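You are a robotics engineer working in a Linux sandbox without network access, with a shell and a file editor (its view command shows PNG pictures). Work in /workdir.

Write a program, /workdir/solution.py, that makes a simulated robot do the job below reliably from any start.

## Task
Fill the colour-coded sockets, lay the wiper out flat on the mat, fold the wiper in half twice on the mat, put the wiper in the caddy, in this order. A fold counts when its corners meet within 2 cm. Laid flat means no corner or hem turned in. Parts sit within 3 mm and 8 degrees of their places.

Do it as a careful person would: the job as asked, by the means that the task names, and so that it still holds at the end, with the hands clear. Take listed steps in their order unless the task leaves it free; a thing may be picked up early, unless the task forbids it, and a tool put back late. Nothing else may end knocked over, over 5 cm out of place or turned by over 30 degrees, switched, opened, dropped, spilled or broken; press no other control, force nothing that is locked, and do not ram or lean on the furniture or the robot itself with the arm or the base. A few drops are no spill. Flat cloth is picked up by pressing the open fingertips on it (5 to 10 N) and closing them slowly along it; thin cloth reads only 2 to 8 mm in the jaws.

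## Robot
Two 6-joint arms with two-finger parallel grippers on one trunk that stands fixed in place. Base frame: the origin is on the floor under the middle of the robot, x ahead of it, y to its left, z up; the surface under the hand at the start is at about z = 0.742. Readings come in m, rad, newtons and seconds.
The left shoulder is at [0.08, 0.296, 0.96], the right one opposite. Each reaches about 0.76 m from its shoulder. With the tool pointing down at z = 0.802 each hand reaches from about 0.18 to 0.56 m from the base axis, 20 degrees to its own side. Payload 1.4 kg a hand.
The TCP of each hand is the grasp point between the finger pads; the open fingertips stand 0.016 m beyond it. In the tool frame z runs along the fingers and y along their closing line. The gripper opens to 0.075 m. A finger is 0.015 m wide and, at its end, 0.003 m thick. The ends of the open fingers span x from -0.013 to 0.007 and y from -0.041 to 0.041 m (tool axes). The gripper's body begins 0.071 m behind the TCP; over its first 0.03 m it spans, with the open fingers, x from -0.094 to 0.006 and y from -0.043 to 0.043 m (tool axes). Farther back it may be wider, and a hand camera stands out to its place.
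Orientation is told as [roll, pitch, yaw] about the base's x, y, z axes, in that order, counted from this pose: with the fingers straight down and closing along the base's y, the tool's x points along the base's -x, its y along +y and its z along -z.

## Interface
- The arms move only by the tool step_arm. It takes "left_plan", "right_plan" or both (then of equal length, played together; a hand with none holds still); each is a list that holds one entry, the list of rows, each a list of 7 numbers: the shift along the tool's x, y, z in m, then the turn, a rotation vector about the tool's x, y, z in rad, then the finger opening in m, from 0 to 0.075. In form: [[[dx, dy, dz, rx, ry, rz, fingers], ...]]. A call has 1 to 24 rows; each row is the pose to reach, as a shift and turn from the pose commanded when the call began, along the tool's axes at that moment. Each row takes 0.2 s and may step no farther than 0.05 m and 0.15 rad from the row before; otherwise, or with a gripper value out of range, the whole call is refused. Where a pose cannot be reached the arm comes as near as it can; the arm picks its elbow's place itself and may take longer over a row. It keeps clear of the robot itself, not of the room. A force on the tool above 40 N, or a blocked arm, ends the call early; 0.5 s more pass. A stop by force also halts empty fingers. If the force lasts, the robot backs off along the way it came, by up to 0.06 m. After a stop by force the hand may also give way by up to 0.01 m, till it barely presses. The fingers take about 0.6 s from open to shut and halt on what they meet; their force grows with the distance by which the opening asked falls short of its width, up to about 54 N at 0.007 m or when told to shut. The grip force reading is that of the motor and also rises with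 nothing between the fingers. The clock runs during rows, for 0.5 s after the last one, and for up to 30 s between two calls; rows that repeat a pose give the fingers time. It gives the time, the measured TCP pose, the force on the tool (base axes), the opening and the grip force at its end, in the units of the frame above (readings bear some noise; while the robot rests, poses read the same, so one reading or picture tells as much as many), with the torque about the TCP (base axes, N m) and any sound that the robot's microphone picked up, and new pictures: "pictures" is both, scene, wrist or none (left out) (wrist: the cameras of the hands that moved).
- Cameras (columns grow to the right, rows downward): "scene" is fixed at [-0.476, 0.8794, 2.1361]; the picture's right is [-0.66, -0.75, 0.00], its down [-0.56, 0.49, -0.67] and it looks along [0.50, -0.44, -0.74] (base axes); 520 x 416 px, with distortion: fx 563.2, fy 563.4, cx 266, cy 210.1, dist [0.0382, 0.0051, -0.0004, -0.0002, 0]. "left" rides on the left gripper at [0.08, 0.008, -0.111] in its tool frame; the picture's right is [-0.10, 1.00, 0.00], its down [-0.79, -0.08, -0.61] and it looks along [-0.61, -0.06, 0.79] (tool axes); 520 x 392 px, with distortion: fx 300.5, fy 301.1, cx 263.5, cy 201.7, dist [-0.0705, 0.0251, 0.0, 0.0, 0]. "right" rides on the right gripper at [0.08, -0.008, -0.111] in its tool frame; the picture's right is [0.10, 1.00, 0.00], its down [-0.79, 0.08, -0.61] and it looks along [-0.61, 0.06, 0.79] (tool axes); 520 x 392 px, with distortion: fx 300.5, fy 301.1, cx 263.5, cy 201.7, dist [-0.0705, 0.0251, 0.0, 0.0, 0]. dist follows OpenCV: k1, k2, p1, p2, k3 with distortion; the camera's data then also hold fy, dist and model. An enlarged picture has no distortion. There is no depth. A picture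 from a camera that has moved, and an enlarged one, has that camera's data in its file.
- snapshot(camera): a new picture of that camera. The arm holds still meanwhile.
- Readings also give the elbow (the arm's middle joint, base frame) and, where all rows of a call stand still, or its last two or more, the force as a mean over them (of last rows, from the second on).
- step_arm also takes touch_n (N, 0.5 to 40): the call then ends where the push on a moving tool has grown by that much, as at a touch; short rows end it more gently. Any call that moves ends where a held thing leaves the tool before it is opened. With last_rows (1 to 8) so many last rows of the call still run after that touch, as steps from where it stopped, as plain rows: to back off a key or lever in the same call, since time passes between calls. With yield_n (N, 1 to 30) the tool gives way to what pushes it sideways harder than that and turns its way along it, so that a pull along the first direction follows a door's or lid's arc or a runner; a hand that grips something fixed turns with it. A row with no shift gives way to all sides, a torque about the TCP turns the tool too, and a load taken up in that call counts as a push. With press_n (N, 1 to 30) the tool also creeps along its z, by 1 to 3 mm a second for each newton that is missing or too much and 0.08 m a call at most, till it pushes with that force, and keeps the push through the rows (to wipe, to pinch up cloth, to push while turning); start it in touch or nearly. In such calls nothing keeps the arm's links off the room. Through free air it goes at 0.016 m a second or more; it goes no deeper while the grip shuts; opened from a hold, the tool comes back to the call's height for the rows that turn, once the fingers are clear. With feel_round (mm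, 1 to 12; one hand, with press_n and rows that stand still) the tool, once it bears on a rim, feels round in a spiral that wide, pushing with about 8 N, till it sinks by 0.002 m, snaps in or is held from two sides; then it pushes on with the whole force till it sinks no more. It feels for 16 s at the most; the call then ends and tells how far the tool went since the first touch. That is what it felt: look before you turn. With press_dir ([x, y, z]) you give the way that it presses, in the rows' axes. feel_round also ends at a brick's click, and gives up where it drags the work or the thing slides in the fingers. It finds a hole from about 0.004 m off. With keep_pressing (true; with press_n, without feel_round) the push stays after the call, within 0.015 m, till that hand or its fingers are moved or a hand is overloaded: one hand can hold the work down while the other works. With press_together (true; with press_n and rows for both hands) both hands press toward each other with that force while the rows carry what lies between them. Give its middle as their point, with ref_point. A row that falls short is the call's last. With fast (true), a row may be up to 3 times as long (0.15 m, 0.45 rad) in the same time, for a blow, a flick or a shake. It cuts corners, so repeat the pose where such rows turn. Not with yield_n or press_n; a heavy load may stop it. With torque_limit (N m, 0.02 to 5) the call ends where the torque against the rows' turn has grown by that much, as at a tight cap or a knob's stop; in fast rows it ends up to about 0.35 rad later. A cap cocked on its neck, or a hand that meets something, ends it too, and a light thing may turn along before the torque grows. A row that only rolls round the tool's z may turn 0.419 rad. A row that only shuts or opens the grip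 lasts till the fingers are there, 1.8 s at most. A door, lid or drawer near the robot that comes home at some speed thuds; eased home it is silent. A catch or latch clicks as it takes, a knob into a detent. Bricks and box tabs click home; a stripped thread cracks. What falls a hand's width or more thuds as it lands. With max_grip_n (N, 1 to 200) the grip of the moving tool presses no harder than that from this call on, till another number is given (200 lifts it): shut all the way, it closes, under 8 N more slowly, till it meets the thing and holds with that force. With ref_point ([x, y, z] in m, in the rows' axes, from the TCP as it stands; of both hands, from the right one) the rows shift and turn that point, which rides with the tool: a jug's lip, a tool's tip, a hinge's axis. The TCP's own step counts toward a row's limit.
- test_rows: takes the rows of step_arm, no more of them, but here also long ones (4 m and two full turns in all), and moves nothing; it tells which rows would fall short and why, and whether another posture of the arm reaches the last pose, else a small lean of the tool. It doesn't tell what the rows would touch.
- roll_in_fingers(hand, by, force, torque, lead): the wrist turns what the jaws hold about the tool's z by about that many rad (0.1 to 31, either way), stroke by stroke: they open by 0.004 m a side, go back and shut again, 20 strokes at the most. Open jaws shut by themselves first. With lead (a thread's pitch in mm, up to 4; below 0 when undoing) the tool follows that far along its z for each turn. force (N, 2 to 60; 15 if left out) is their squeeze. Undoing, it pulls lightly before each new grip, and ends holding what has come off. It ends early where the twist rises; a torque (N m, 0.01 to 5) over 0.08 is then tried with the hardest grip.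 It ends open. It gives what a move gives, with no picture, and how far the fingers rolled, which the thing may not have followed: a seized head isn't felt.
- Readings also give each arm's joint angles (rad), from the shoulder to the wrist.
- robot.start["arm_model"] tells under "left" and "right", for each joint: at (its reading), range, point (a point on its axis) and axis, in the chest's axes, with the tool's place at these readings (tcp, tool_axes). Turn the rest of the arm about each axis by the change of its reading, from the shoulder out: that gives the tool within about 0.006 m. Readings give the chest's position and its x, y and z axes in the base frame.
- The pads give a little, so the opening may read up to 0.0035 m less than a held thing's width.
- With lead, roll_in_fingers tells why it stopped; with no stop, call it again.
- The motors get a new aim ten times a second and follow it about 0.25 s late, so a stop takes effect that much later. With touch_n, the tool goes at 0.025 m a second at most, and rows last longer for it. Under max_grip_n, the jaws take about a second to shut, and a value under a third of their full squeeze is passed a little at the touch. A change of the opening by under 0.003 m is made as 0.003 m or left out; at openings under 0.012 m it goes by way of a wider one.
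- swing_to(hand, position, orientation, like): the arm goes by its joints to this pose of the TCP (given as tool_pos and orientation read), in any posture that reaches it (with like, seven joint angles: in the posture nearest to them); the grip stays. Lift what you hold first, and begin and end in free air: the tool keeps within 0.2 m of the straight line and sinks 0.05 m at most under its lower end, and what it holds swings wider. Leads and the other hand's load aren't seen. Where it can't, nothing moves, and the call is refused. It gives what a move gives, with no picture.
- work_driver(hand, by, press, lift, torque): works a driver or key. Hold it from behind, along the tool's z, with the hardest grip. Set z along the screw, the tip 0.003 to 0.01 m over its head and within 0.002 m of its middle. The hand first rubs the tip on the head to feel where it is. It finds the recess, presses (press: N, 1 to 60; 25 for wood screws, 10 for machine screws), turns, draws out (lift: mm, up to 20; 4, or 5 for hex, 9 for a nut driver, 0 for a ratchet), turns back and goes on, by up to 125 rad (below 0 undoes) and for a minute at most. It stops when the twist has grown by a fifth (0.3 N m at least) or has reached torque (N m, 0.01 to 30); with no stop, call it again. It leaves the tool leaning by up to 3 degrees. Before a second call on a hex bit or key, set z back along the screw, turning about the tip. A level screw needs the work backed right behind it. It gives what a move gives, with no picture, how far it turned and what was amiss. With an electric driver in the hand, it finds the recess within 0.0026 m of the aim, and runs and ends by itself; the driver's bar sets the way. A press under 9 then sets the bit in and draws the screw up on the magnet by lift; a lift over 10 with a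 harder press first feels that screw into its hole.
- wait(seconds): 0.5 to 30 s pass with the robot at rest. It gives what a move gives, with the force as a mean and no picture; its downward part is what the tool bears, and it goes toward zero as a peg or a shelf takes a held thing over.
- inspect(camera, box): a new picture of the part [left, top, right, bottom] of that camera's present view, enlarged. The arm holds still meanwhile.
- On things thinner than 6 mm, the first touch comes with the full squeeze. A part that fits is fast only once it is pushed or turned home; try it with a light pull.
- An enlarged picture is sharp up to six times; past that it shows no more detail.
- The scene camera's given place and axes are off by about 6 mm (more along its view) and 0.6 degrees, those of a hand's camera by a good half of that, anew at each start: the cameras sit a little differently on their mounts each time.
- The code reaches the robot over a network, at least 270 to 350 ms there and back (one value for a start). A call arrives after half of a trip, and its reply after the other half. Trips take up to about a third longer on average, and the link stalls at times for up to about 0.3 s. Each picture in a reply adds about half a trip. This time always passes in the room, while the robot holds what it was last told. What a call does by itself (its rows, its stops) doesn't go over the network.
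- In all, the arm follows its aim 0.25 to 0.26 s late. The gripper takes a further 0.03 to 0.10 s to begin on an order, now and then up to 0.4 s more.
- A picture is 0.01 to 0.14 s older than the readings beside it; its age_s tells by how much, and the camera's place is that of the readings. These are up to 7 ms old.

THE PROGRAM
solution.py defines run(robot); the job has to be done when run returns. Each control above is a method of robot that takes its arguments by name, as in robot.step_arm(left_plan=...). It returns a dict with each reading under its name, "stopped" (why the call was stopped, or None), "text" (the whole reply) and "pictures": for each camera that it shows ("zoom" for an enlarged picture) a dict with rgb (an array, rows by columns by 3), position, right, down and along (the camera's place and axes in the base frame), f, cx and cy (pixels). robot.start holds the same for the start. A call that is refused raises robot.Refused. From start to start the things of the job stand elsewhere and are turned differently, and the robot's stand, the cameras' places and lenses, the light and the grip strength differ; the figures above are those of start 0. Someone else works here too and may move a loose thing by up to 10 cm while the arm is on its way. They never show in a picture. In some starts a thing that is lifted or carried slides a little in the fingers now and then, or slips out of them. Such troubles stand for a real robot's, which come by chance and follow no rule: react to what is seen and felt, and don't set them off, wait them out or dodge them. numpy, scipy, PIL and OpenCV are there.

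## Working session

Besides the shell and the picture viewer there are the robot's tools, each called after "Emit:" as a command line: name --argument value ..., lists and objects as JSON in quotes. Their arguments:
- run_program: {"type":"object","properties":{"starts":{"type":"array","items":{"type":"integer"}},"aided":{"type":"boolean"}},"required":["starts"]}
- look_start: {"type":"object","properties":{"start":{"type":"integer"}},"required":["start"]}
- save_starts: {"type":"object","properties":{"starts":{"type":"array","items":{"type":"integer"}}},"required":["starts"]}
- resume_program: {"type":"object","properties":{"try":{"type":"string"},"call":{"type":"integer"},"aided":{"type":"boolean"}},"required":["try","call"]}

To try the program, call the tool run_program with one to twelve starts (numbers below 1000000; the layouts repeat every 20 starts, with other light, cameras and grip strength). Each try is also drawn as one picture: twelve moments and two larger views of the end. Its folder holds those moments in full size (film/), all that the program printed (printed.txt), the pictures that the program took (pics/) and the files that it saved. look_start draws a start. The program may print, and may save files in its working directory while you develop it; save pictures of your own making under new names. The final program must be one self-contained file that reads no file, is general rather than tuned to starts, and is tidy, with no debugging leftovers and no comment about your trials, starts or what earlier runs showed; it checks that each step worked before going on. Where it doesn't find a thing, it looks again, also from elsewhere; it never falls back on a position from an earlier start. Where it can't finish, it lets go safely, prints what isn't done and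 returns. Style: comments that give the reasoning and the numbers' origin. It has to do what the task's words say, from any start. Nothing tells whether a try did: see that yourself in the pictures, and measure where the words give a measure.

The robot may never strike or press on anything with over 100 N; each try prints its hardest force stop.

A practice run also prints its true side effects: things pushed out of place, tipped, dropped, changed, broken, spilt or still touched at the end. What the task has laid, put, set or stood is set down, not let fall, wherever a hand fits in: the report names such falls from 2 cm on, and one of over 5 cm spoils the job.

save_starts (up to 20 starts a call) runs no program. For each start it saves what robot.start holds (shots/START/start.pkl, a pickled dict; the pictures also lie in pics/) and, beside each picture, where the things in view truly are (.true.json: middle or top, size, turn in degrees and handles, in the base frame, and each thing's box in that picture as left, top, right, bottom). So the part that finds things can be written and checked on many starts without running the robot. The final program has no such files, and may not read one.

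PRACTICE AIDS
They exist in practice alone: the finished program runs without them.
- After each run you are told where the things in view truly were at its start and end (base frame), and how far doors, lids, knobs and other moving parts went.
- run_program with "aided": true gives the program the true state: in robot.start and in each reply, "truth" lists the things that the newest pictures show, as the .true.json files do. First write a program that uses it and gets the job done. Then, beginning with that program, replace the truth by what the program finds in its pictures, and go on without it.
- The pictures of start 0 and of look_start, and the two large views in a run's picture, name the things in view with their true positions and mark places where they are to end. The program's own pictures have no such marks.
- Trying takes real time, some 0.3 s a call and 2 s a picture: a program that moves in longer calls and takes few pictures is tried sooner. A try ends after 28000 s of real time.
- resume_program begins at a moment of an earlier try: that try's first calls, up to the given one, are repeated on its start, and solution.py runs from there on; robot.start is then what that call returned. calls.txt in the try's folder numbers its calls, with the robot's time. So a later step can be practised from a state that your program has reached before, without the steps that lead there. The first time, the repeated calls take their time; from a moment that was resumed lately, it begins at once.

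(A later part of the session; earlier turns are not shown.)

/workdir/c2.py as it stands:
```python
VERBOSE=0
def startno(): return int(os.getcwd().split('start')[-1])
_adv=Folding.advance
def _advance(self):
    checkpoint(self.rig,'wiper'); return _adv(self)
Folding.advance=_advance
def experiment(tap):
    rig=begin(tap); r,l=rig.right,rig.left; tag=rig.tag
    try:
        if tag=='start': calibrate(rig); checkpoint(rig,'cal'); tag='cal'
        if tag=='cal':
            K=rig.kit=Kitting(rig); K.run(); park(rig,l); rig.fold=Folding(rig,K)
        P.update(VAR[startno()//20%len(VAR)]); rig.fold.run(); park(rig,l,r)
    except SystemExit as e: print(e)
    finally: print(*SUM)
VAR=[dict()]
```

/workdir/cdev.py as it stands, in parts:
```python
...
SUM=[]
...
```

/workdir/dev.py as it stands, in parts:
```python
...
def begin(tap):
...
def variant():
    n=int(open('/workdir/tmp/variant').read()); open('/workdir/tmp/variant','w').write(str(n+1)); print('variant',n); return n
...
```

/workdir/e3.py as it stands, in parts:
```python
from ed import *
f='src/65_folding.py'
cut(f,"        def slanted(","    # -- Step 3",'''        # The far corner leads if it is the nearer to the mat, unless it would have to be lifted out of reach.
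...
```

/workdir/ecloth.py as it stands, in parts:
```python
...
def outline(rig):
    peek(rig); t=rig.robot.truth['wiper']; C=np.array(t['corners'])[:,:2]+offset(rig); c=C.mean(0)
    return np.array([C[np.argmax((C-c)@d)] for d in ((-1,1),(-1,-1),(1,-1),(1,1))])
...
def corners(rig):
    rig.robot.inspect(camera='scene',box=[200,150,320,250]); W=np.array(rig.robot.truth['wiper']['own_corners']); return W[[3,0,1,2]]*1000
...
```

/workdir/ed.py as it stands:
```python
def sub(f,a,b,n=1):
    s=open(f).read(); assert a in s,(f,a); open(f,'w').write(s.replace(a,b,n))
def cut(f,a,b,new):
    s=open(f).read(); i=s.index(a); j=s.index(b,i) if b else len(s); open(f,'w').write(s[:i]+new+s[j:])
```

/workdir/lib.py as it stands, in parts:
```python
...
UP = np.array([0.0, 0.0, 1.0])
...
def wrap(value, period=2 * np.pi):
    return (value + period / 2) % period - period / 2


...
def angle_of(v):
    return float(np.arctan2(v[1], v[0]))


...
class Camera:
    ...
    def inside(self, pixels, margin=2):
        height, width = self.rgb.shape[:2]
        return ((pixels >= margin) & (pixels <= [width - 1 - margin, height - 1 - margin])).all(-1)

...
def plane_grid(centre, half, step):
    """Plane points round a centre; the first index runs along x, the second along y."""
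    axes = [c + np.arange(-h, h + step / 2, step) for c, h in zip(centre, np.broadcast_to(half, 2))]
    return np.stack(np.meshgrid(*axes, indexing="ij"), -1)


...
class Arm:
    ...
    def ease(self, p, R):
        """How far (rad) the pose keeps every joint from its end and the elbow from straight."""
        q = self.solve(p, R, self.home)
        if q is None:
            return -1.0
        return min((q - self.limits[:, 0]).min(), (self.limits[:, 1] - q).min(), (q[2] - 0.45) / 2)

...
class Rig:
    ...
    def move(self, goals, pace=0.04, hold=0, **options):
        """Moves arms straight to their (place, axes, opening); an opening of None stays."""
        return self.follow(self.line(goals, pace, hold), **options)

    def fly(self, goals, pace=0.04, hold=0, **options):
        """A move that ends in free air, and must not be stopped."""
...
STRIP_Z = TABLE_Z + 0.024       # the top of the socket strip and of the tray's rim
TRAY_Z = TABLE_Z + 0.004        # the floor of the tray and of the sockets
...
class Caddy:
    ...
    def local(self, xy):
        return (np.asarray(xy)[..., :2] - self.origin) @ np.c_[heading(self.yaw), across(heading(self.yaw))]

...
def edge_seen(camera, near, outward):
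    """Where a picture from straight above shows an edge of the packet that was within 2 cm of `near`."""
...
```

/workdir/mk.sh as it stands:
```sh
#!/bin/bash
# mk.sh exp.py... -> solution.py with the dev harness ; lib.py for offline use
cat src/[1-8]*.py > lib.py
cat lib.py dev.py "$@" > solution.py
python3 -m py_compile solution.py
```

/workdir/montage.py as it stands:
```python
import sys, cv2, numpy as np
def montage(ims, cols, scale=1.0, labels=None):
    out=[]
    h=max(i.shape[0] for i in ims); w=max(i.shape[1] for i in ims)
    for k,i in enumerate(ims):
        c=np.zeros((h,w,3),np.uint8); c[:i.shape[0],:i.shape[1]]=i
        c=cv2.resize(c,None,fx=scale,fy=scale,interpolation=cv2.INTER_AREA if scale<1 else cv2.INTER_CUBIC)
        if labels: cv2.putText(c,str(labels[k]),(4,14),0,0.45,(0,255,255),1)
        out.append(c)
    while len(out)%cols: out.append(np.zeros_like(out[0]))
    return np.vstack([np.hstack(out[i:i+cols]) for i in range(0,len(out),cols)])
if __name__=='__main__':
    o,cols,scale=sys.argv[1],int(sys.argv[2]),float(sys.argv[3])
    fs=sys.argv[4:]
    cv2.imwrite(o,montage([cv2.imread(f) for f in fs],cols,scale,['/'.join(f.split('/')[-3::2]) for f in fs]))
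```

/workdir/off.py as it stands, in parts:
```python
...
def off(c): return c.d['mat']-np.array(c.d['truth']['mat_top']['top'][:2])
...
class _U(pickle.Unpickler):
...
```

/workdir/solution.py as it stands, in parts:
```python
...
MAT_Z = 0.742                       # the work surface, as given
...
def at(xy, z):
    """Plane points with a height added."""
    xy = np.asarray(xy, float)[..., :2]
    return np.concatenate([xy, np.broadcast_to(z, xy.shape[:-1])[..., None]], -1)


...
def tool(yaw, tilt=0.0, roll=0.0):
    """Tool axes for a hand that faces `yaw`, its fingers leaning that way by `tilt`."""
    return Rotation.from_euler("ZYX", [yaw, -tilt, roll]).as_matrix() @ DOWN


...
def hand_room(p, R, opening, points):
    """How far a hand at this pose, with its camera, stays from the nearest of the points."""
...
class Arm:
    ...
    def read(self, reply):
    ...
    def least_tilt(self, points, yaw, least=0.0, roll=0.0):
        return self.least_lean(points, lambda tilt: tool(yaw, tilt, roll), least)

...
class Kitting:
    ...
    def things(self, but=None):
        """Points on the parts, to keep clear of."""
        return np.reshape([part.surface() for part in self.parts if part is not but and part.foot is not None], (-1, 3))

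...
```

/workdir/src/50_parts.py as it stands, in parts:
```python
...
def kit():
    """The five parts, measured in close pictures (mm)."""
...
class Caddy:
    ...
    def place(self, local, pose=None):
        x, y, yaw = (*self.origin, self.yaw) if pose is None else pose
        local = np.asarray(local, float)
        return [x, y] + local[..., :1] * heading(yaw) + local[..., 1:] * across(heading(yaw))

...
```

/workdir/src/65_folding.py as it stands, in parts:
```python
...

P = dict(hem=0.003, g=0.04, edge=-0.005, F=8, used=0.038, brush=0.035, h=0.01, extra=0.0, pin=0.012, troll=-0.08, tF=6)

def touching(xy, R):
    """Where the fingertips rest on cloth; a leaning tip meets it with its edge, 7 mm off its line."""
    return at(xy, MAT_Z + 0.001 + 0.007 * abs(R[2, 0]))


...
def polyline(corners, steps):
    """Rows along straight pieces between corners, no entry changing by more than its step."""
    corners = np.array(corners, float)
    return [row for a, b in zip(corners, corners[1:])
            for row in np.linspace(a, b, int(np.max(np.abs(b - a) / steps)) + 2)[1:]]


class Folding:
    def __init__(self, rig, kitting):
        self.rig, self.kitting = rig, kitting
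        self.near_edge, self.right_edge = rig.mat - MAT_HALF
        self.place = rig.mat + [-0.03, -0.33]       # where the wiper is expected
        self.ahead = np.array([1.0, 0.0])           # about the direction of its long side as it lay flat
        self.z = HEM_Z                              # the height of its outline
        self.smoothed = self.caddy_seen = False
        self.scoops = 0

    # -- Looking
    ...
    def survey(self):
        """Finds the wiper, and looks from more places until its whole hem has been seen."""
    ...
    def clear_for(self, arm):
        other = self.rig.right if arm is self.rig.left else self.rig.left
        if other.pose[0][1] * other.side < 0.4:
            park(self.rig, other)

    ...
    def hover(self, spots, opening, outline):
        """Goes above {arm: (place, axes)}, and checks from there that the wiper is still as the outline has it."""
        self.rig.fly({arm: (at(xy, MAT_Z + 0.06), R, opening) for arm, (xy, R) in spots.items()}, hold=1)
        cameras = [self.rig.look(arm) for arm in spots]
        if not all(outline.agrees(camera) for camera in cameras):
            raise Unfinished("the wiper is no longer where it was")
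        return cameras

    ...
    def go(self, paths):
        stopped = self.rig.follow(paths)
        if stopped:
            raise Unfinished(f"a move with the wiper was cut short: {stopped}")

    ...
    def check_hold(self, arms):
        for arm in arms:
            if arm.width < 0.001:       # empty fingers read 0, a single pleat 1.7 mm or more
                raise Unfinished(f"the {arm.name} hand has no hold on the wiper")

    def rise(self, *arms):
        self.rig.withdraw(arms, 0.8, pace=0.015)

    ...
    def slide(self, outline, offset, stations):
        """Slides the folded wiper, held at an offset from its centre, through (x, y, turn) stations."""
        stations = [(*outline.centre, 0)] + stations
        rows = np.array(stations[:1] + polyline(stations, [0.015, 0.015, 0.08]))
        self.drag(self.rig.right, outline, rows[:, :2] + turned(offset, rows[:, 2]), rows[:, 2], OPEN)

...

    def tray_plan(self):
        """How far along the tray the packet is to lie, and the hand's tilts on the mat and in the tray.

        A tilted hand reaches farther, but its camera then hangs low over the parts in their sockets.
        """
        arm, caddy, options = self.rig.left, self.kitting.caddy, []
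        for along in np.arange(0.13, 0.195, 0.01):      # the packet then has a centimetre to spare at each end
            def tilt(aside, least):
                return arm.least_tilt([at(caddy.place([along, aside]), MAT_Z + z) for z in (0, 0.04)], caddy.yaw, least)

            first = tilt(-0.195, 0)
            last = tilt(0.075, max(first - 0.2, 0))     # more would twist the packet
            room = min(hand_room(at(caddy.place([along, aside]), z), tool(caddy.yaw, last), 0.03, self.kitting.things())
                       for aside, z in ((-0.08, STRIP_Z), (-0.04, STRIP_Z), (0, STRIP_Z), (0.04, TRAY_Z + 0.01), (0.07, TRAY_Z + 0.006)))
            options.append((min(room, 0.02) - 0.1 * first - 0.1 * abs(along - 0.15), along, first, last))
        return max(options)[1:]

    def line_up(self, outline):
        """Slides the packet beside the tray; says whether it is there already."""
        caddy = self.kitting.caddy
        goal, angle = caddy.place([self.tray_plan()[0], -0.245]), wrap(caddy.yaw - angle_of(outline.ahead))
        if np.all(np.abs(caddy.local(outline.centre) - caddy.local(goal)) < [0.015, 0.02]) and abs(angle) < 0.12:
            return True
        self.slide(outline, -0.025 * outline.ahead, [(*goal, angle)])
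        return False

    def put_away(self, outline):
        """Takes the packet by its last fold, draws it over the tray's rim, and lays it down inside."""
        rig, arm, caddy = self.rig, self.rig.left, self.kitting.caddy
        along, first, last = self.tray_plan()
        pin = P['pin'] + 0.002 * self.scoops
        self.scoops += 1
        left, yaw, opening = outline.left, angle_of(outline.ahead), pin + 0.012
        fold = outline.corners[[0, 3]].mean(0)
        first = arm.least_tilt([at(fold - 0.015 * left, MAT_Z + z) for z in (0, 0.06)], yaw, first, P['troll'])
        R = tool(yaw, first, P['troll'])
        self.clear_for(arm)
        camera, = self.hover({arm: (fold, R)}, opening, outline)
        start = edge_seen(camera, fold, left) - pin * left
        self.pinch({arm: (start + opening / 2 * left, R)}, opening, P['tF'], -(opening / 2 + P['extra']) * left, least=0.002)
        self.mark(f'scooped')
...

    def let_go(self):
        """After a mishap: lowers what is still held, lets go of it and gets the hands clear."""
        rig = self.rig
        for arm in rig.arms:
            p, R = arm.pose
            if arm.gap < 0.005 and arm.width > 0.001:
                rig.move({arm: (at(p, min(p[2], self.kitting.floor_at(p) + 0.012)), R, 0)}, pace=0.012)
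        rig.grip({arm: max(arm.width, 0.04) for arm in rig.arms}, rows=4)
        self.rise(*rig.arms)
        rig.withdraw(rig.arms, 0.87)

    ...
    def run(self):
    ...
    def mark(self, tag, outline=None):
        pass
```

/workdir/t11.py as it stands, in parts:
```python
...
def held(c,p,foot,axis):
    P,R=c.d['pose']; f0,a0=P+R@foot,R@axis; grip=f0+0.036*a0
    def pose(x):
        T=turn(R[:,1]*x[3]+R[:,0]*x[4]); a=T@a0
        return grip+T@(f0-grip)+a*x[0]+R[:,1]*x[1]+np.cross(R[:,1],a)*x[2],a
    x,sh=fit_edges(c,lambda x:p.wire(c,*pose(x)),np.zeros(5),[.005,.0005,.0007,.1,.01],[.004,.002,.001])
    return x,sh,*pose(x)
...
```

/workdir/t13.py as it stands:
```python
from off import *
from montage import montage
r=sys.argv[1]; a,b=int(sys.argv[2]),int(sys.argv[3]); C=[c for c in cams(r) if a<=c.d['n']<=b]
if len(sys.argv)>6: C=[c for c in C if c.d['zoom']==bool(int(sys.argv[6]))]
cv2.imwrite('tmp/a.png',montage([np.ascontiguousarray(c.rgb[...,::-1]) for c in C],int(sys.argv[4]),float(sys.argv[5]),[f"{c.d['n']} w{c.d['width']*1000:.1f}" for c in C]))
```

Emit:
resume_program --try "103_start11" --call 351 --aided true

```text
start 11: the program ran to its end; ended at 615 s after 39 calls; force stops 0; side effects: none; picture: runs/110_start11/film.png
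truly, at the start (base frame, m): oil dropper middle [0.296, 0.458, 0.782], turned 135.0 degrees; tip brush middle [0.296, 0.29, 0.776], turned 40.0 degrees; green gauge middle [0.285, 0.353, 0.773], turned -71.0 degrees; red gauge middle [0.377, 0.485, 0.773], turned -61.0 degrees; wax stick middle [0.456, 0.438, 0.771], turned -56.0 degrees; wiper middle [0.389, -0.453, 0.741], its own corners [[0.229, -0.315, 0.742], [0.217, -0.582, 0.74], [0.554, -0.597, 0.741], [0.561, -0.319, 0.741]], 99% lying open; mat top [0.47, -0.07, 0.742], turned -90.0 degrees; caddy top [0.538, 0.275, 0.744], turned -90.0 degrees; caddy middle [0.51, 0.275, 0.752], turned -90.0 degrees
truly, at the end (base frame, m): oil dropper middle [0.377, 0.355, 0.786], turned 163.0 degrees; tip brush middle [0.379, 0.314, 0.78], turned 67.0 degrees; green gauge middle [0.378, 0.275, 0.776], turned -85.0 degrees; red gauge middle [0.378, 0.234, 0.776], turned -31.0 degrees; wax stick middle [0.378, 0.194, 0.774], turned -61.0 degrees; wiper middle [0.514, 0.255, 0.748], its own corners [[0.588, 0.185, 0.757], [0.587, 0.186, 0.745], [0.59, 0.186, 0.747], [0.588, 0.181, 0.754]], 26% lying open; mat top [0.47, -0.07, 0.742], turned -90.0 degrees; caddy top [0.538, 0.275, 0.744], turned -90.0 degrees; caddy middle [0.51, 0.275, 0.752], turned -90.0 degrees
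variant 0
{'roll': -0.8, 'prof': [(28, -8), (28, 8), (0, 16)], 'slow': 1}
356 seen t568 [[595,-35,13],[598,-36,1],[600,-39,3],[596,-41,10]] top15 w75.0,75.0 | size[169 138] flaw5 [3 4 2 1] err[5 3 3 2] uns0 folds2
28 [-2.4  0.3 -0.2] 28.3; 28 [-2.4  4.6 -0.4] 28.3; 28 [-2.2  9.3 -0.2] 28.3; 28 [-1.9 13.7 -0.3] 28.3; 22 [-0.6 12.1 -0.7] 22.3; 17 [ 0.3 10.3 -0.6] 16.3; 11 [ 0.9  8.8 -0.5] 11.3; 6 [ 0.2  7.4 -0.2] 5.1; 0 [0.3 5.  2.8] 3.0; tilt 0.08 w 3.0 w 3.0 390 seen t614 [[585,187,15],[584,188,3],[587,188,5],[585,183,12]] top18 w74.7,75.0 | size[170 141] flaw6 [4 4 2 3] err[10 11 10  6] uns0 folds2
local [[55, 56], [45, -82], [212, -98], [227, 44]]
 P12(3,2,2|5,-2,9|-1,-3,12) P12(-0,3,2|5,1,9|1,1,12)
```

Emit:
resume_program --try "103_start11" --call 351 --aided true

```text
start 11: the program ran to its end; ended at 603 s after 22 calls; force stops 0; side effects: none; picture: runs/111_start11/film.png
truly, at the start (base frame, m): oil dropper middle [0.296, 0.458, 0.782], turned 135.0 degrees; tip brush middle [0.296, 0.29, 0.776], turned 40.0 degrees; green gauge middle [0.285, 0.353, 0.773], turned -71.0 degrees; red gauge middle [0.377, 0.485, 0.773], turned -61.0 degrees; wax stick middle [0.456, 0.438, 0.771], turned -56.0 degrees; wiper middle [0.389, -0.453, 0.741], its own corners [[0.229, -0.315, 0.742], [0.217, -0.582, 0.74], [0.554, -0.597, 0.741], [0.561, -0.319, 0.741]], 99% lying open; mat top [0.47, -0.07, 0.742], turned -90.0 degrees; caddy top [0.538, 0.275, 0.744], turned -90.0 degrees; caddy middle [0.51, 0.275, 0.752], turned -90.0 degrees
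truly, at the end (base frame, m): oil dropper middle [0.377, 0.355, 0.786], turned 163.0 degrees; tip brush middle [0.379, 0.314, 0.78], turned 67.0 degrees; green gauge middle [0.378, 0.275, 0.776], turned -85.0 degrees; red gauge middle [0.378, 0.234, 0.776], turned -31.0 degrees; wax stick middle [0.378, 0.194, 0.774], turned -61.0 degrees; wiper middle [0.515, 0.264, 0.747], its own corners [[0.593, 0.201, 0.755], [0.591, 0.193, 0.745], [0.593, 0.193, 0.747], [0.591, 0.194, 0.755]], 26% lying open; mat top [0.47, -0.07, 0.742], turned -90.0 degrees; caddy top [0.538, 0.275, 0.744], turned -90.0 degrees; caddy middle [0.51, 0.275, 0.752], turned -90.0 degrees
variant 1
{'roll': -1.0, 'prof': [(28, -8), (28, 12), (0, 18)], 'r2': -0.3}
356 seen t568 [[595,-35,13],[598,-36,1],[600,-39,3],[596,-41,10]] top15 w75.0,75.0 | size[169 138] flaw5 [5 4 3 3] err[5 4 4 1] uns0 folds2
tilt 0.08 w 3.5 w 3.2 373 seen t602 [[590,203,13],[588,195,3],[590,195,5],[588,196,13]] top16 w74.3,75.0 | size[169 139] flaw5 [4 3 3 3] err[12  5  4  6] uns0 folds2
local [[54, 64], [48, -75], [216, -84], [224, 56]]
 P12(3,2,2|5,-2,9|-1,-3,12) P13(-0,2,2|-1,-0,10|-8,2,10)
```

```bash
cd /workdir && python3 t13.py 110_start11 357 390 4 0.6 1; cp tmp/a.png tmp/b.png; python3 t13.py 111_start11 357 390 4 0.6; python3 - <<'EOF'
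import cv2,numpy as np
a=cv2.imread('/workdir/tmp/b.png');b=cv2.imread('/workdir/tmp/a.png')
w=max(a.shape[1],b.shape[1]); pad=lambda i:np.pad(i,((0,0),(0,w-i.shape[1]),(0,0)))
cv2.imwrite('/workdir/tmp/a.png',np.vstack([pad(a),pad(b)]))
EOF
```

```text
(no output)
```

View /workdir/tmp/a.png

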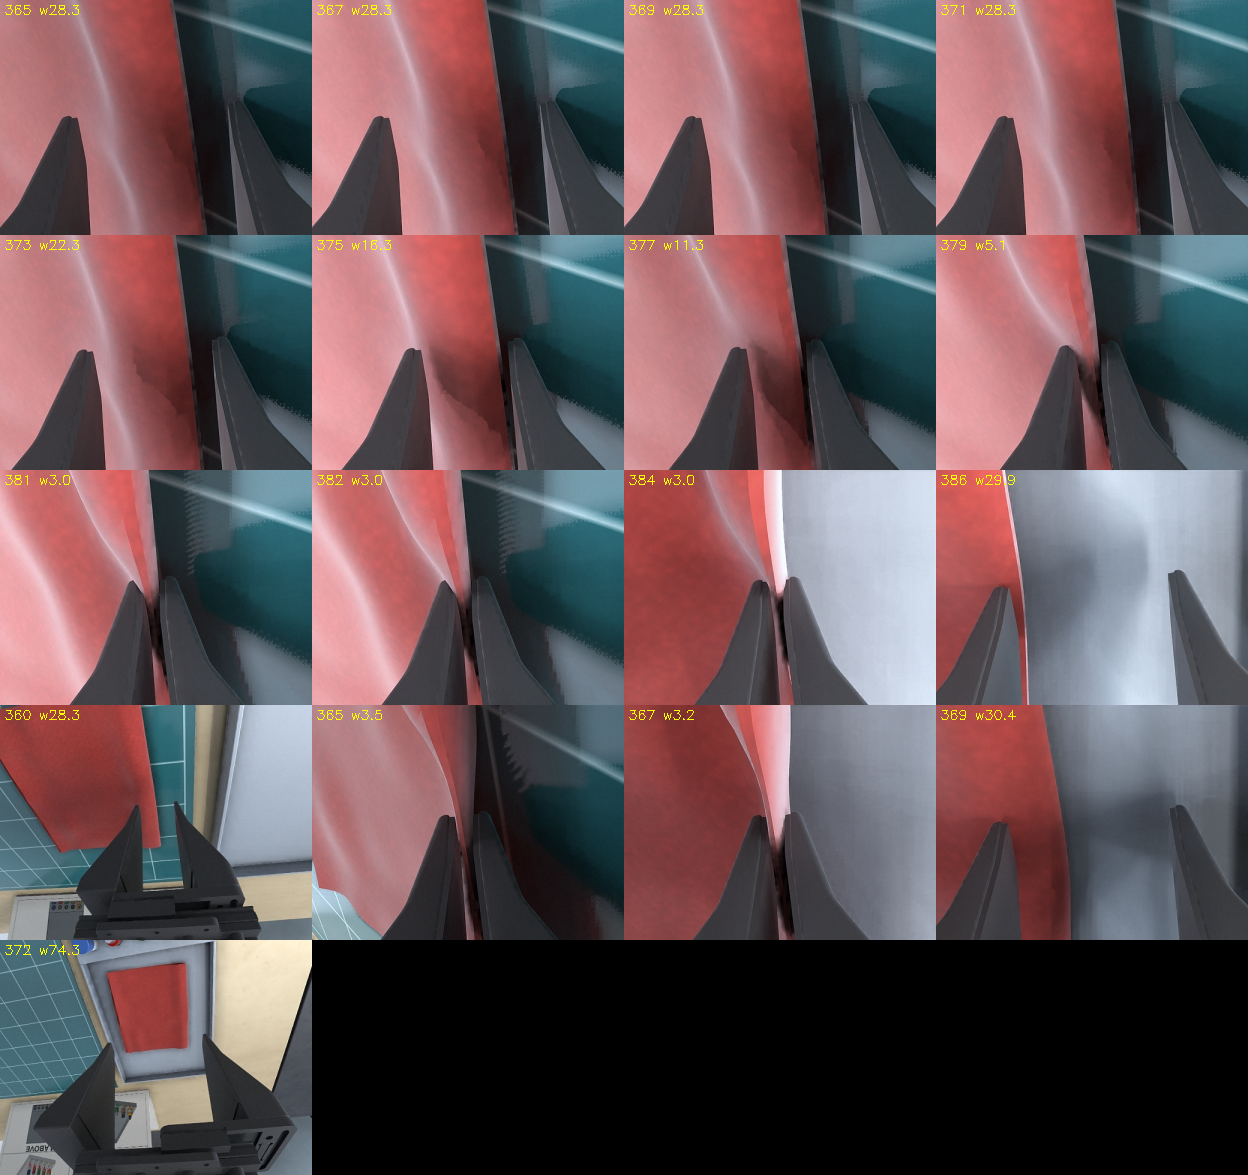

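```bash
cd /workdir && cat off.py; sed -n 160,200p src/50_parts.py; cat > t29.py <<'EOF'
import sys,types,glob,pickle
src=open('solution.py').read()
m=types.ModuleType('solution'); exec(compile(src,'solution.py','exec'),m.__dict__)
class U(pickle.Unpickler):
    def find_class(s,mod,n):
        return getattr(m,n) if n in('Rig','Arm','Camera','Kitting','Part','Caddy','Folding','Outline') else super().find_class(mod,n)
def states(k=600):
    for f in sorted(glob.glob('tmp/states/*.pkl'))[::-1][:k]:
        try: yield U(open(f,'rb')).load()
        except Exception as e: pass
if __name__=='__main__':
    globals().update({k:v for k,v in m.__dict__.items() if not k.startswith('__')})
    seen={}
    for rig,start,truth,n,tag in states():
        key=tuple(np.round(rig.mat/0.05-[0.4,0.6]).astype(int))
        if key in seen or not hasattr(rig,'fold'): continue
        seen[key]=rig
    pickle.dump({k:(r.left.__dict__|{'lens':None},r.kit.things(),r.kit.caddy.origin,r.kit.caddy.yaw,r.mat) for k,r in seen.items()},open('tmp/plans.pkl','wb'))
    for key,rig in sorted(seen.items()):
        arm,caddy,T=rig.left,rig.kit.caddy,rig.kit.things(); print(rig.mat.round(2))
        for aside in (-.175,-.205,-.235,-.275):
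            s=''
            for along in (.13,.15,.17):
                for roll in (-.9,):
                    t=arm.least_tilt([at(caddy.place([along,aside-.015]),MAT_Z+z) for z in (0,.04)],caddy.yaw,0,roll)
                    t0=arm.least_tilt([at(caddy.place([along,aside+.03]),MAT_Z+z) for z in (0.02,.04)],caddy.yaw,0,0)
                    s+=f' | t{t:.2f}/{t0:.2f} r{1e3*hand_room(at(caddy.place([along,aside]),MAT_Z+.01),tool(caddy.yaw,t,roll),.028,T):3.0f}'
            print('  ',aside,s)
EOF
python3 t29.py
```

```text
import pickle,glob,sys
from lib import *
np.set_printoptions(linewidth=200, suppress=True, precision=4)
def rundir(r): return sorted(glob.glob('runs/*'))[-1] if r=='last' else (r if r.startswith('runs') else glob.glob('runs/'+r+'*')[0])
def cams(r):
    out=[]
    for d in pickle.load(open(rundir(r)+'/cams.pkl','rb')):
        c=Camera.__new__(Camera); c.__dict__.update(d['cam']); c.d=d; out.append(c)
        a=Arm.__new__(Arm); a.mount=lambda m=d['mount']: m; c.clear=a.unhidden(c,d['width'])
    return out
def save(img,name='tmp/a.png'): cv2.imwrite(name,np.ascontiguousarray(np.clip(img,0,255).astype(np.uint8)[...,::-1]) if img.ndim==3 else np.clip(img,0,255).astype(np.uint8))
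def start(s): return pickle.load(open(f'shots/{s}/start.pkl','rb'))
def off(c): return c.d['mat']-np.array(c.d['truth']['mat_top']['top'][:2])
def txy(c,name): return np.array(c.d['truth'][name]['centre'][:2])+off(c)
NAMES=['wax stick','red gauge','green gauge','tip brush','oil dropper']
def crop_fit(c,p,foot,axis,text,size=200,half=45,extra=None):
    u,v=c.pixel(foot+axis*p.height/2); k=size/(2*half)
    M=np.array([[k,0,size/2-k*u],[0,k,size/2-k*v]]); im=cv2.warpAffine(c.rgb,M,(size,size),flags=cv2.INTER_CUBIC)
    if hasattr(c,'colours'):
        m=cv2.warpAffine(c.colours[p.colour].astype(np.uint8)*255,M,(size,size))>127; im[m^ndimage.binary_erosion(m)]=(0,255,255)
    W=p.wire(c,foot,axis)[0]
    if extra is not None: W=np.r_[W,extra]
    for q in c.pixel(W)@M[:,:2].T+M[:,2]: cv2.circle(im,(int(round(q[0])),int(round(q[1]))),0,(255,0,255),-1)
    cv2.putText(im,text,(2,12),0,0.42,(0,0,0),1); return im
def sheet(ims,cols):
    ims=ims+[ims[0]*0]*(-len(ims)%cols); save(np.vstack([np.hstack(ims[i:i+cols]) for i in range(0,len(ims),cols)]))
import lib,io
class _U(pickle.Unpickler):
    def find_class(s,m,n): return getattr(lib,n) if m=='<run_path>' else super().find_class(m,n)
def states(n=100): return [_U(open(f,'rb')).load() for f in sorted(glob.glob('tmp/states/*.pkl'))[-n:]]
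                 (1, 2, 1, 1, 0), [0, 4])]


STRIP_Z = TABLE_Z + 0.024       # the top of the socket strip and of the tray's rim
TRAY_Z = TABLE_Z + 0.004        # the floor of the tray and of the sockets
PITCH = 0.04
LABEL_HALF = np.array([0.005, 0.013])
LABEL_AHEAD = -0.024            # from its socket, along the caddy
CADDY_BOX = np.array([[-0.033, -0.108], [0.297, 0.108]])    # from the middle socket: along, across
TRAY_BOX = np.array([[0.031, -0.1], [0.289, 0.1]])


def find_labels(camera):
    """The colour labels in a picture, as (colour, place, direction of the long side)."""
    points = plane_grid(camera.on_plane(camera.pixel(camera.p + camera.R[:, 2]), STRIP_Z), 0.3, 0.001)
    pixels = camera.pixel(at(points, STRIP_Z)).astype(np.float32)
    a, b = tints(cv2.remap(camera.rgb, pixels, None, cv2.INTER_LINEAR))
    seen = cv2.remap(camera.clear.astype(np.uint8), pixels, None, cv2.INTER_NEAREST) > 0
    pieces = ndimage.label(opened((np.hypot(a, b) > 0.2) & seen, 1))[0]
    labels = []
    for number, window in enumerate(ndimage.find_objects(pieces), 1):
        piece = pieces[window] == number
        if 170 < piece.sum() < 400:         # 26 by 10 mm, give or take the blur
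            spots = points[window][piece]
            spread, axes = np.linalg.eigh(np.cov(spots.T))
            if np.all(np.abs(np.sqrt(3 * spread) - LABEL_HALF) < 0.0017) and piece.sum() > 1e7 * np.sqrt(spread.prod()):
                u, v = np.median(a[window][piece]), np.median(b[window][piece])
                colour = "blue" if v < -0.15 else "green" if u < 0 else "red" if u > v else \
                    "yellow" if v > 0.58 else "brown"
                labels.append((colour, spots.mean(0), axes[:, 1]))
    return labels


class Caddy:
    """The caddy's pose, given by its middle socket and the direction from there into the tray."""

    def __init__(self):
        self.origin, self.yaw = None, 0.0
        self.slots = None       # for each colour, how many pitches its socket lies to the left of the middle

    def place(self, local, pose=None):Traceback (most recent call last):
  File "/workdir/t29.py", line 18, in <module>
    pickle.dump({k:(r.left.__dict__|{'lens':None},r.kit.things(),r.kit.caddy.origin,r.kit.caddy.yaw,r.mat) for k,r in seen.items()},open('tmp/plans.pkl','wb'))
                                                  ^^^^^
AttributeError: 'Rig' object has no attribute 'kit'
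```

```bash
cd /workdir && cat > t29.py <<'EOF'
from off import *
seen={}
for rig,start,truth,n,tag in states(200)[::-1]:
    key=tuple(np.round(rig.mat/0.05-[0.4,0.6]).astype(int))
    if key in seen or not hasattr(rig,'kit'): continue
    seen[key]=rig
for r in seen.values():
    for a in r.arms: a.sightings=[]
pickle.dump(seen,open('tmp/plans.pkl','wb'))
for key,rig in sorted(seen.items()):
    arm,caddy,T=rig.left,rig.kit.caddy,rig.kit.things(); print(rig.mat.round(2))
    for aside in (-.175,-.205,-.235,-.275):
        s=''
        for along in (.13,.15,.17):
            for roll in (-.9,):
                t=arm.least_tilt([at(caddy.place([along,aside-.015]),MAT_Z+z) for z in (0,.04)],caddy.yaw,0,roll)
                t0=arm.least_tilt([at(caddy.place([along,aside+.03]),MAT_Z+z) for z in (0.02,.04)],caddy.yaw,0,0)
                s+=f' | t{t:.2f}/{t0:.2f} r{1e3*hand_room(at(caddy.place([along,aside]),MAT_Z+.01),tool(caddy.yaw,t,roll),.028,T):3.0f}'
        print('  ',aside,s)
EOF
python3 t29.py
```

```text
[ 0.42 -0.12]
   -0.175  | t0.00/0.00 r 22 | t0.00/0.00 r 40 | t0.00/0.07 r 60
   -0.205  | t0.00/0.00 r 22 | t0.00/0.07 r 40 | t0.00/0.15 r 60
   -0.235  | t0.00/0.00 r 33 | t0.00/0.07 r 48 | t0.00/0.15 r 66
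   -0.275  | t0.00/0.15 r 55 | t0.00/0.22 r 65 | t0.00/0.30 r 79
[ 0.42 -0.07]
   -0.175  | t0.00/0.00 r 22 | t0.00/0.00 r 40 | t0.00/0.00 r 60
   -0.205  | t0.00/0.00 r 22 | t0.00/0.00 r 40 | t0.00/0.00 r 60
   -0.235  | t0.00/0.00 r 33 | t0.00/0.00 r 48 | t0.00/0.07 r 66
   -0.275  | t0.00/0.00 r 55 | t0.00/0.07 r 65 | t0.00/0.15 r 79
[ 0.48 -0.12]
   -0.175  | t0.00/0.07 r 22 | t0.00/0.22 r 40 | t0.00/0.30 r 60
   -0.205  | t0.00/0.15 r 22 | t0.00/0.22 r 40 | t0.07/0.30 r 54
   -0.235  | t0.00/0.22 r 33 | t0.00/0.30 r 48 | t0.07/0.38 r 58
   -0.275  | t0.00/0.38 r 55 | t0.00/0.45 r 65 | t0.15/0.53 r 60
[ 0.47 -0.07]
   -0.175  | t0.00/0.00 r 22 | t0.00/0.07 r 41 | t0.00/0.15 r 60
   -0.205  | t0.00/0.00 r 22 | t0.00/0.07 r 40 | t0.00/0.15 r 60
   -0.235  | t0.00/0.07 r 33 | t0.00/0.15 r 48 | t0.00/0.22 r 66
   -0.275  | t0.00/0.15 r 55 | t0.00/0.22 r 65 | t0.00/0.30 r 79
[ 0.47 -0.02]
   -0.175  | t0.00/0.00 r 22 | t0.00/0.00 r 40 | t0.00/0.07 r 60
   -0.205  | t0.00/0.00 r 22 | t0.00/0.00 r 40 | t0.00/0.07 r 60
   -0.235  | t0.00/0.00 r 33 | t0.00/0.07 r 48 | t0.00/0.15 r 66
   -0.275  | t0.00/0.07 r 55 | t0.00/0.15 r 65 | t0.00/0.22 r 79
[ 0.52 -0.12]
   -0.175  | t0.00/0.22 r 22 | t0.07/0.30 r 35 | t0.22/0.38 r 43
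   -0.205  | t0.00/0.30 r 22 | t0.15/0.38 r 29 | t0.22/0.45 r 43
   -0.235  | t0.00/0.38 r 33 | t0.15/0.45 r 32 | t0.30/0.53 r 36
   -0.275  | t0.07/0.45 r 46 | t0.22/0.53 r 37 | t0.30/0.60 r 41
[ 0.52 -0.07]
   -0.175  | t0.07/0.22 r 16 | t0.22/0.30 r 23 | t0.30/0.38 r 36
   -0.205  | t0.07/0.30 r 15 | t0.22/0.38 r 23 | t0.30/0.45 r 36
   -0.235  | t0.07/0.30 r 25 | t0.22/0.38 r 24 | t0.30/0.45 r 36
   -0.275  | t0.15/0.38 r 38 | t0.22/0.45 r 37 | t0.38/0.53 r 31
[ 0.55 -0.02]
   -0.175  | t0.38/0.38 r  0 | t0.45/0.45 r  1 | t0.53/0.53 r  8
   -0.205  | t0.30/0.38 r  0 | t0.45/0.45 r  1 | t0.53/0.53 r 10
   -0.235  | t0.30/0.38 r  0 | t0.45/0.45 r  1 | t0.53/0.53 r 10
   -0.275  | t0.38/0.45 r 13 | t0.45/0.53 r  8 | t0.60/0.60 r  1
```

```bash
cd /workdir && python3 - <<'EOF'
from ed import *
f='src/65_folding.py'
cut(f,"    def tray_plan(self):","    def let_go(self):",'''    def tray_plan(self):
        """How far along the tray the packet is to lie, and the hand's tilts on the mat and in the tray.

        A tilted hand reaches farther, but its camera then hangs low over the parts in their sockets.
        """
        arm, caddy, options = self.rig.left, self.kitting.caddy, []
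        for along in np.arange(0.13, 0.195, 0.01):      # the packet then has a centimetre to spare at each end
            def tilt(aside, least, roll=0.0):
                points = [at(caddy.place([along, aside]), MAT_Z + z) for z in (0, 0.04)]
                return arm.least_tilt(points, caddy.yaw, least, roll)

            first = tilt(-0.135, tilt(-0.22, tilt(-0.31, 0, SCOOP_ROLL), SCOOP_ROLL / 2))
            last = tilt(0.075, max(first - 0.2, 0))     # more would twist the packet
            room = min(hand_room(at(caddy.place([along, aside]), z), tool(caddy.yaw, last), 0.03, self.kitting.things())
                       for aside, z in ((-0.08, STRIP_Z), (-0.04, STRIP_Z), (0, STRIP_Z), (0.04, TRAY_Z + 0.01), (0.07, TRAY_Z + 0.006)))
            options.append((min(room, 0.02) - 0.1 * first - 0.1 * abs(along - 0.15), along, first, last))
        return max(options)[1:]

    def line_up(self, outline):
        """Slides the packet abreast of the tray, with room for a leaning hand; says whether it is there already."""
        caddy = self.kitting.caddy
        goal, angle = caddy.place([self.tray_plan()[0], -0.345]), wrap(caddy.yaw - angle_of(outline.ahead))
        if np.all(np.abs(caddy.local(outline.centre) - caddy.local(goal)) < [0.015, 0.02]) and abs(angle) < 0.12:
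            return True
        self.slide(outline, -0.025 * outline.ahead, [(*goal, angle)])
        return False

    def scoop(self, outline, tilt):
        """Takes the packet by its last fold, and returns where it is held.

        The fold is a loop whose tip stands 7 mm off the mat.  One finger slides under it like a
        spatula and the other comes down on it, so that no layer is shifted against another.
        """
        rig, arm, left, yaw = self.rig, self.rig.left, outline.left, angle_of(outline.ahead)
        fold = outline.corners[[0, 3]].mean(0)
        R = tool(yaw, tilt, SCOOP_ROLL)
        self.clear_for(arm)
        camera, = self.hover({arm: (fold + 0.02 * left, R)}, 0.028, outline)
        edge = edge_seen(camera, fold, left)

        def pose(gap, under, lag=0.0):
            """The hand with its lower fingertip on the mat, so far under the fold."""
            return touching(edge - under * left, R) + 0.002 * UP - gap / 2 * R[:, 1] + lag, R, gap

        rig.fly({arm: pose(0.028, -0.008, 0.012 * UP)}, pace=0.015)
        lag = at(0.7 * (pose(0.028, -0.008)[0] - arm.pose[0]), 0)
        # Rows are (opening, depth, force).  Sliding on the mat, the soft arm stays 5 to 10 mm behind.
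        rows = polyline([(0.028, -0.008, 0), (0.028, -0.008, P['tF']), (0.028, P['d1'], P['tF']), (0, P['d2'], P['tF'])], [0.0045, 0.004, 0.5])
        self.go({arm: [(*pose(gap, under, lag), force) for gap, under, force in rows + rows[-1:] * 3]})
        self.widths = [round(arm.width * 1e3, 1), round((edge - arm.pose[0][:2]) @ left * 1e3)]
        self.check_hold([arm])
        return arm.pose[0][:2]

    def put_away(self, outline):
        """Draws the packet by its last fold over the tray's rim, and lays it down inside."""
        rig, arm, caddy = self.rig, self.rig.left, self.kitting.caddy
        along, first, last = self.tray_plan()
        start, yaw = self.scoop(outline, first), angle_of(outline.ahead)
        self.mark(f'scooped')

        def clear(p, R, gap):
            """The pose, raised until the hand keeps off the parts."""
            while hand_room(p, R, gap, self.kitting.things()) < 0.008:
                p = p + 0.002 * UP
            return p, R, gap

        # Rows are (x, y, z, yaw, tilt, roll).  The fold passes 14 mm above the rim.
        way = [(*start, MAT_Z + 0.008, yaw, first, SCOOP_ROLL)] + [
            (*caddy.place([along, aside]), z, caddy.yaw, tilt, roll) for aside, z, tilt, roll in (
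                (-0.135, STRIP_Z + 0.014, first, P['r2']), (-0.05, STRIP_Z + 0.014, last, P['r2']), (0.066, TRAY_Z + 0.01, last, P['r2']))]
        self.caddy_seen = False
        self.go({arm: [clear(row[:3], tool(*row[3:]), 0) for row in polyline(way, [0.012, 0.012, 0.01, 0.05, 0.05, 0.1])]})
        self.mark(f'in {along:.2f} {first:.2f} {last:.2f}')
        self.check_hold([arm])
        # The inner finger stays where it is, and the outer one stops short of the wall.
        rig.move({arm: clear(at(caddy.place([along, 0.076]), TRAY_Z + 0.01), tool(caddy.yaw, last, P['r2']), 0.024)}, pace=0.006, hold=2)
        self.rise(arm)
        self.place = caddy.place([along, 0])

''')
sub(f,"h=0.01, extra=0.0, pin=0.012, troll=-0.08, tF=6)","tF=1.5, d1=0.014, d2=0.018, r2=0.0)\nSCOOP_ROLL = -0.9")
sub(f,"        self.scoops = 0\n","")
EOF
./mk.sh cdev.py c2.py; cat > t30.py <<'EOF'
from off import *
import off
seen=off._U(open('tmp/plans.pkl','rb')).load()
for key,rig in sorted(seen.items()):
    f=rig.fold; arm,caddy,T=rig.left,rig.kit.caddy,rig.kit.things()
    g=plane_grid([.132,0],[.165,.108],.003).reshape(-1,2); C=at(np.array([caddy.place(q) for q in g]),STRIP_Z)
    along,first,last=f.tray_plan(); s=''
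    for aside in (-.3,-.275,-.255):
        way=[(*caddy.place([along,aside]),MAT_Z+.002,caddy.yaw,first,SCOOP_ROLL),(*caddy.place([along,-.135]),STRIP_Z+.014,caddy.yaw,first,0)]
        rows=way[:1]+polyline(way,[0.012, 0.012, 0.01, 0.05, 0.05, 0.1])
        s+=' | %3.0f %3.0f e%.2f'%(1e3*min(hand_room(np.array(r[:3]),tool(*r[3:]),.01,T) for r in rows),1e3*min(hand_room(np.array(r[:3]),tool(*r[3:]),.01,C) for r in rows[:-2]),min(arm.ease(np.array(r[:3]),tool(*r[3:])) for r in rows))
    R=tool(caddy.yaw,first,SCOOP_ROLL); low=min((R@[x,y,-u])[2] for x in (0,.1) for y in (-.025,.025) for u in (.12,))
    print(rig.mat.round(2),np.round([along,first,last],2),s,'cam low %.0f'%(low*1e3), 'hover e%.2f'%arm.ease(at(caddy.place([along,-.255]),MAT_Z+.06),R))
EOF
python3 t30.py
```

```text
[ 0.42 -0.12] [0.15 0.   0.  ]  |  73  34 e0.19 |  60  18 e0.19 |  52   6 e0.19 cam low 55 hover e0.41
[ 0.42 -0.07] [0.15 0.   0.  ]  |  72  34 e0.31 |  60  18 e0.31 |  52   6 e0.31 cam low 55 hover e0.47
[ 0.48 -0.12] [0.13 0.08 0.  ]  |  54  33 e0.09 |  40  17 e0.09 |  30   5 e0.09 cam low 47 hover e0.33
[ 0.47 -0.07] [0.14 0.   0.  ]  |  67  34 e0.12 |  54  18 e0.12 |  44   6 e0.12 cam low 55 hover e0.33
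[ 0.47 -0.02] [0.15 0.   0.  ]  |  73  34 e0.16 |  60  18 e0.16 |  52   6 e0.16 cam low 55 hover e0.31
[ 0.52 -0.12] [0.14 0.22 0.1 ]  |  40  31 e0.07 |  27  16 e0.07 |  17   4 e0.07 cam low 31 hover e0.25
[ 0.52 -0.07] [0.14 0.22 0.17]  |  40  31 e0.06 |  27  16 e0.06 |  17   4 e0.06 cam low 31 hover e0.20
[ 0.55 -0.02] [0.13 0.38 0.32]  |  22  28 e0.14 |   6  13 e0.16 |   0   1 e0.17 cam low 15 hover e0.17
```

```bash
cd /workdir && python3 - <<'EOF'
from ed import *
f='src/65_folding.py'
sub(f,"first = tilt(-0.135, tilt(-0.22, tilt(-0.31, 0, SCOOP_ROLL), SCOOP_ROLL / 2))","first = tilt(-0.135, tilt(-0.22, tilt(-0.32, 0, -0.8), -0.4))")
sub(f,"\nSCOOP_ROLL = -0.9","")
sub(f,"-0.345]","-0.355]")
sub(f,"def scoop(self, outline, tilt):","def scoop(self, outline, R):")
sub(f,"rig, arm, left, yaw = self.rig, self.rig.left, outline.left, angle_of(outline.ahead)\n        fold = outline.corners[[0, 3]].mean(0)\n        R = tool(yaw, tilt, SCOOP_ROLL)\n","rig, arm, left = self.rig, self.rig.left, outline.left\n        fold = outline.corners[[0, 3]].mean(0)\n")
sub(f,"        start, yaw = self.scoop(outline, first), angle_of(outline.ahead)\n","""        # Rolled and tilted at once, the hand brings its camera down; this roll keeps that 15 mm off the mat.
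        yaw, roll = angle_of(outline.ahead), -min(0.9, 1.4 - 1.3 * first)
        start = self.scoop(outline, tool(yaw, first, roll))
""")
sub(f,"yaw, first, SCOOP_ROLL)]","yaw, first, roll)]")
EOF
cat > x7.py <<'EOF'
def experiment(tap):
    rig=begin(tap); P.update(eval(open('/workdir/tmp/vars').read())[variant()])
    pa=Folding.put_away
    def once(self,o):
        pa(self,o); o=self.survey(); self.mark('seen',o); print('local',(rig.kit.caddy.local(o.corners)*1e3).round().astype(int).tolist()); raise SystemExit('')
    Folding.put_away=once
    try: rig.fold.run()
    except SystemExit as e: print(e,*SUM)
EOF
echo "[{}]*9" > tmp/vars; echo 0 > tmp/variant; ./mk.sh cdev.py x7.py; for s in 11 19 5; do grep CP runs/103_start$s/trace.txt | tr '\n' ' '; echo; done
```

```text
CP cal 39 CP wiper 149 CP wiper 167 CP wiper 185 CP wiper 201 CP wiper 217 CP wiper 237 CP wiper 257 CP wiper 272 CP wiper 298 CP wiper 310 CP wiper 332 CP wiper 351 CP wiper 367 CP wiper 382 CP wiper 397 CP wiper 412 CP wiper 427 CP wiper 442 CP wiper 454 CP wiper 471 CP wiper 484 CP wiper 491 
CP cal 39 CP wiper 146 CP wiper 162 CP wiper 180 CP wiper 196 CP wiper 212 CP wiper 233 CP wiper 253 CP wiper 268 CP wiper 294 CP wiper 306 CP wiper 326 CP wiper 343 CP wiper 359 CP wiper 374 CP wiper 387 CP wiper 401 CP wiper 413 CP wiper 427 CP wiper 442 CP wiper 459 
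CP cal 39 CP wiper 142 CP wiper 158 CP wiper 174 CP wiper 190 CP wiper 209 CP wiper 227 CP wiper 242 CP wiper 268 CP wiper 280 CP wiper 300 CP wiper 319 CP wiper 337 
```

Emit:
resume_program --try "103_start11" --call 351 --aided true

```text
start 11: the program ran to its end; ended at 617 s after 31 calls; force stops 0; side effects: none; picture: runs/112_start11/film.png
truly, at the start (base frame, m): oil dropper middle [0.296, 0.458, 0.782], turned 135.0 degrees; tip brush middle [0.296, 0.29, 0.776], turned 40.0 degrees; green gauge middle [0.285, 0.353, 0.773], turned -71.0 degrees; red gauge middle [0.377, 0.485, 0.773], turned -61.0 degrees; wax stick middle [0.456, 0.438, 0.771], turned -56.0 degrees; wiper middle [0.389, -0.453, 0.741], its own corners [[0.229, -0.315, 0.742], [0.217, -0.582, 0.74], [0.554, -0.597, 0.741], [0.561, -0.319, 0.741]], 99% lying open; mat top [0.47, -0.07, 0.742], turned -90.0 degrees; caddy top [0.538, 0.275, 0.744], turned -90.0 degrees; caddy middle [0.51, 0.275, 0.752], turned -90.0 degrees
truly, at the end (base frame, m): oil dropper middle [0.333, 0.432, 0.786], turned -179.0 degrees; tip brush middle [0.346, 0.395, 0.78], turned 85.0 degrees; green gauge middle [0.358, 0.356, 0.776], turned -67.0 degrees; red gauge middle [0.371, 0.318, 0.776], turned -13.0 degrees; wax stick middle [0.383, 0.28, 0.774], turned -43.0 degrees; wiper middle [0.53, 0.265, 0.752], its own corners [[0.618, 0.224, 0.75], [0.62, 0.215, 0.741], [0.622, 0.212, 0.743], [0.618, 0.213, 0.752]], 24% lying open; mat top [0.47, -0.07, 0.742], turned -90.0 degrees; caddy top [0.51, 0.407, 0.744], turned -72.0 degrees; caddy middle [0.484, 0.398, 0.752], turned -72.0 degrees
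variant 0
356 seen t568 [[595,-35,13],[598,-36,1],[600,-39,3],[596,-41,10]] top15 w75.0,75.0 | size[169 138] flaw4 [3 4 2 1] err[5 4 3 2] uns0 folds2
368 seen t585 [[598,-140,13],[602,-141,1],[603,-143,3],[600,-145,10]] top15 w75.0,75.0 | size[169 138] flaw4 [3 3 3 3] err[5 3 2 1] uns0 folds2
374 scooped t601 [[598,-140,12],[602,-141,1],[603,-144,3],[600,-146,10]] top19 w3.9,75.0
377 in 0.14 0.00 0.00 t610 [[612,206,10],[615,205,-1],[617,203,1],[614,201,8]] top51 w3.9,75.0
382 seen t616 [[615,226,8],[617,217,-1],[619,214,1],[615,215,10]] top39 w74.7,75.0 | size[166 124] flaw46 [3 4 2 1] err[14  6  5  3] uns0 foldsNone
local [[63, 33], [74, -84], [240, -64], [225, 65]]
 P12(3,2,2|5,-2,9|-1,-3,12) P13 [3.9,18] in 0.14 0.00 0.00 ?
```

```bash
cd /workdir && cat t27.py; python3 t27.py caddy 112; python3 t13.py 112_start11 350 390 3 0.7; grep -n "someone\|Someone" -r runs/112_start11/*.txt | head
```

```text
from off import *
# when did things move (truth), per run
for r in sum([sorted(glob.glob(f'runs/{a}*')) for a in sys.argv[2:]],[]):
    try: L=pickle.load(open(r+'/log.pkl','rb'))
    except Exception: continue
    last=None; pos=None
    for i,(n,k,o) in enumerate(L):
        if 'left_tool_pos' in o: pos=o['left_tool_pos'],o['right_tool_pos'],o['time_s']
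        for t in o.get('truth') or []:
            if t['name']==sys.argv[1] and 'centre' in t:
                c=np.array(t['centre'][:2])
                if last is not None and dist(c,last[0])>0.01: print(r,last[1],'->',i,last[0],c,t.get('turn_deg',t.get('turn')),last[2],pos)
                last=c,i,pos
runs/112_start11 23 -> 24 [0.51  0.275] [0.507 0.31 ] None ([0.5178, -0.0297, 0.7616], [0.274, -0.4254, 0.945], 600.6) ([0.5228, 0.205, 0.7906], [0.2738, -0.4254, 0.9449], 606.9)
runs/112_start11 24 -> 25 [0.507 0.31 ] [0.484 0.398] None ([0.5228, 0.205, 0.7906], [0.2738, -0.4254, 0.9449], 606.9) ([0.5306, 0.3032, 0.7836], [0.2738, -0.4254, 0.9449], 609.6)
```

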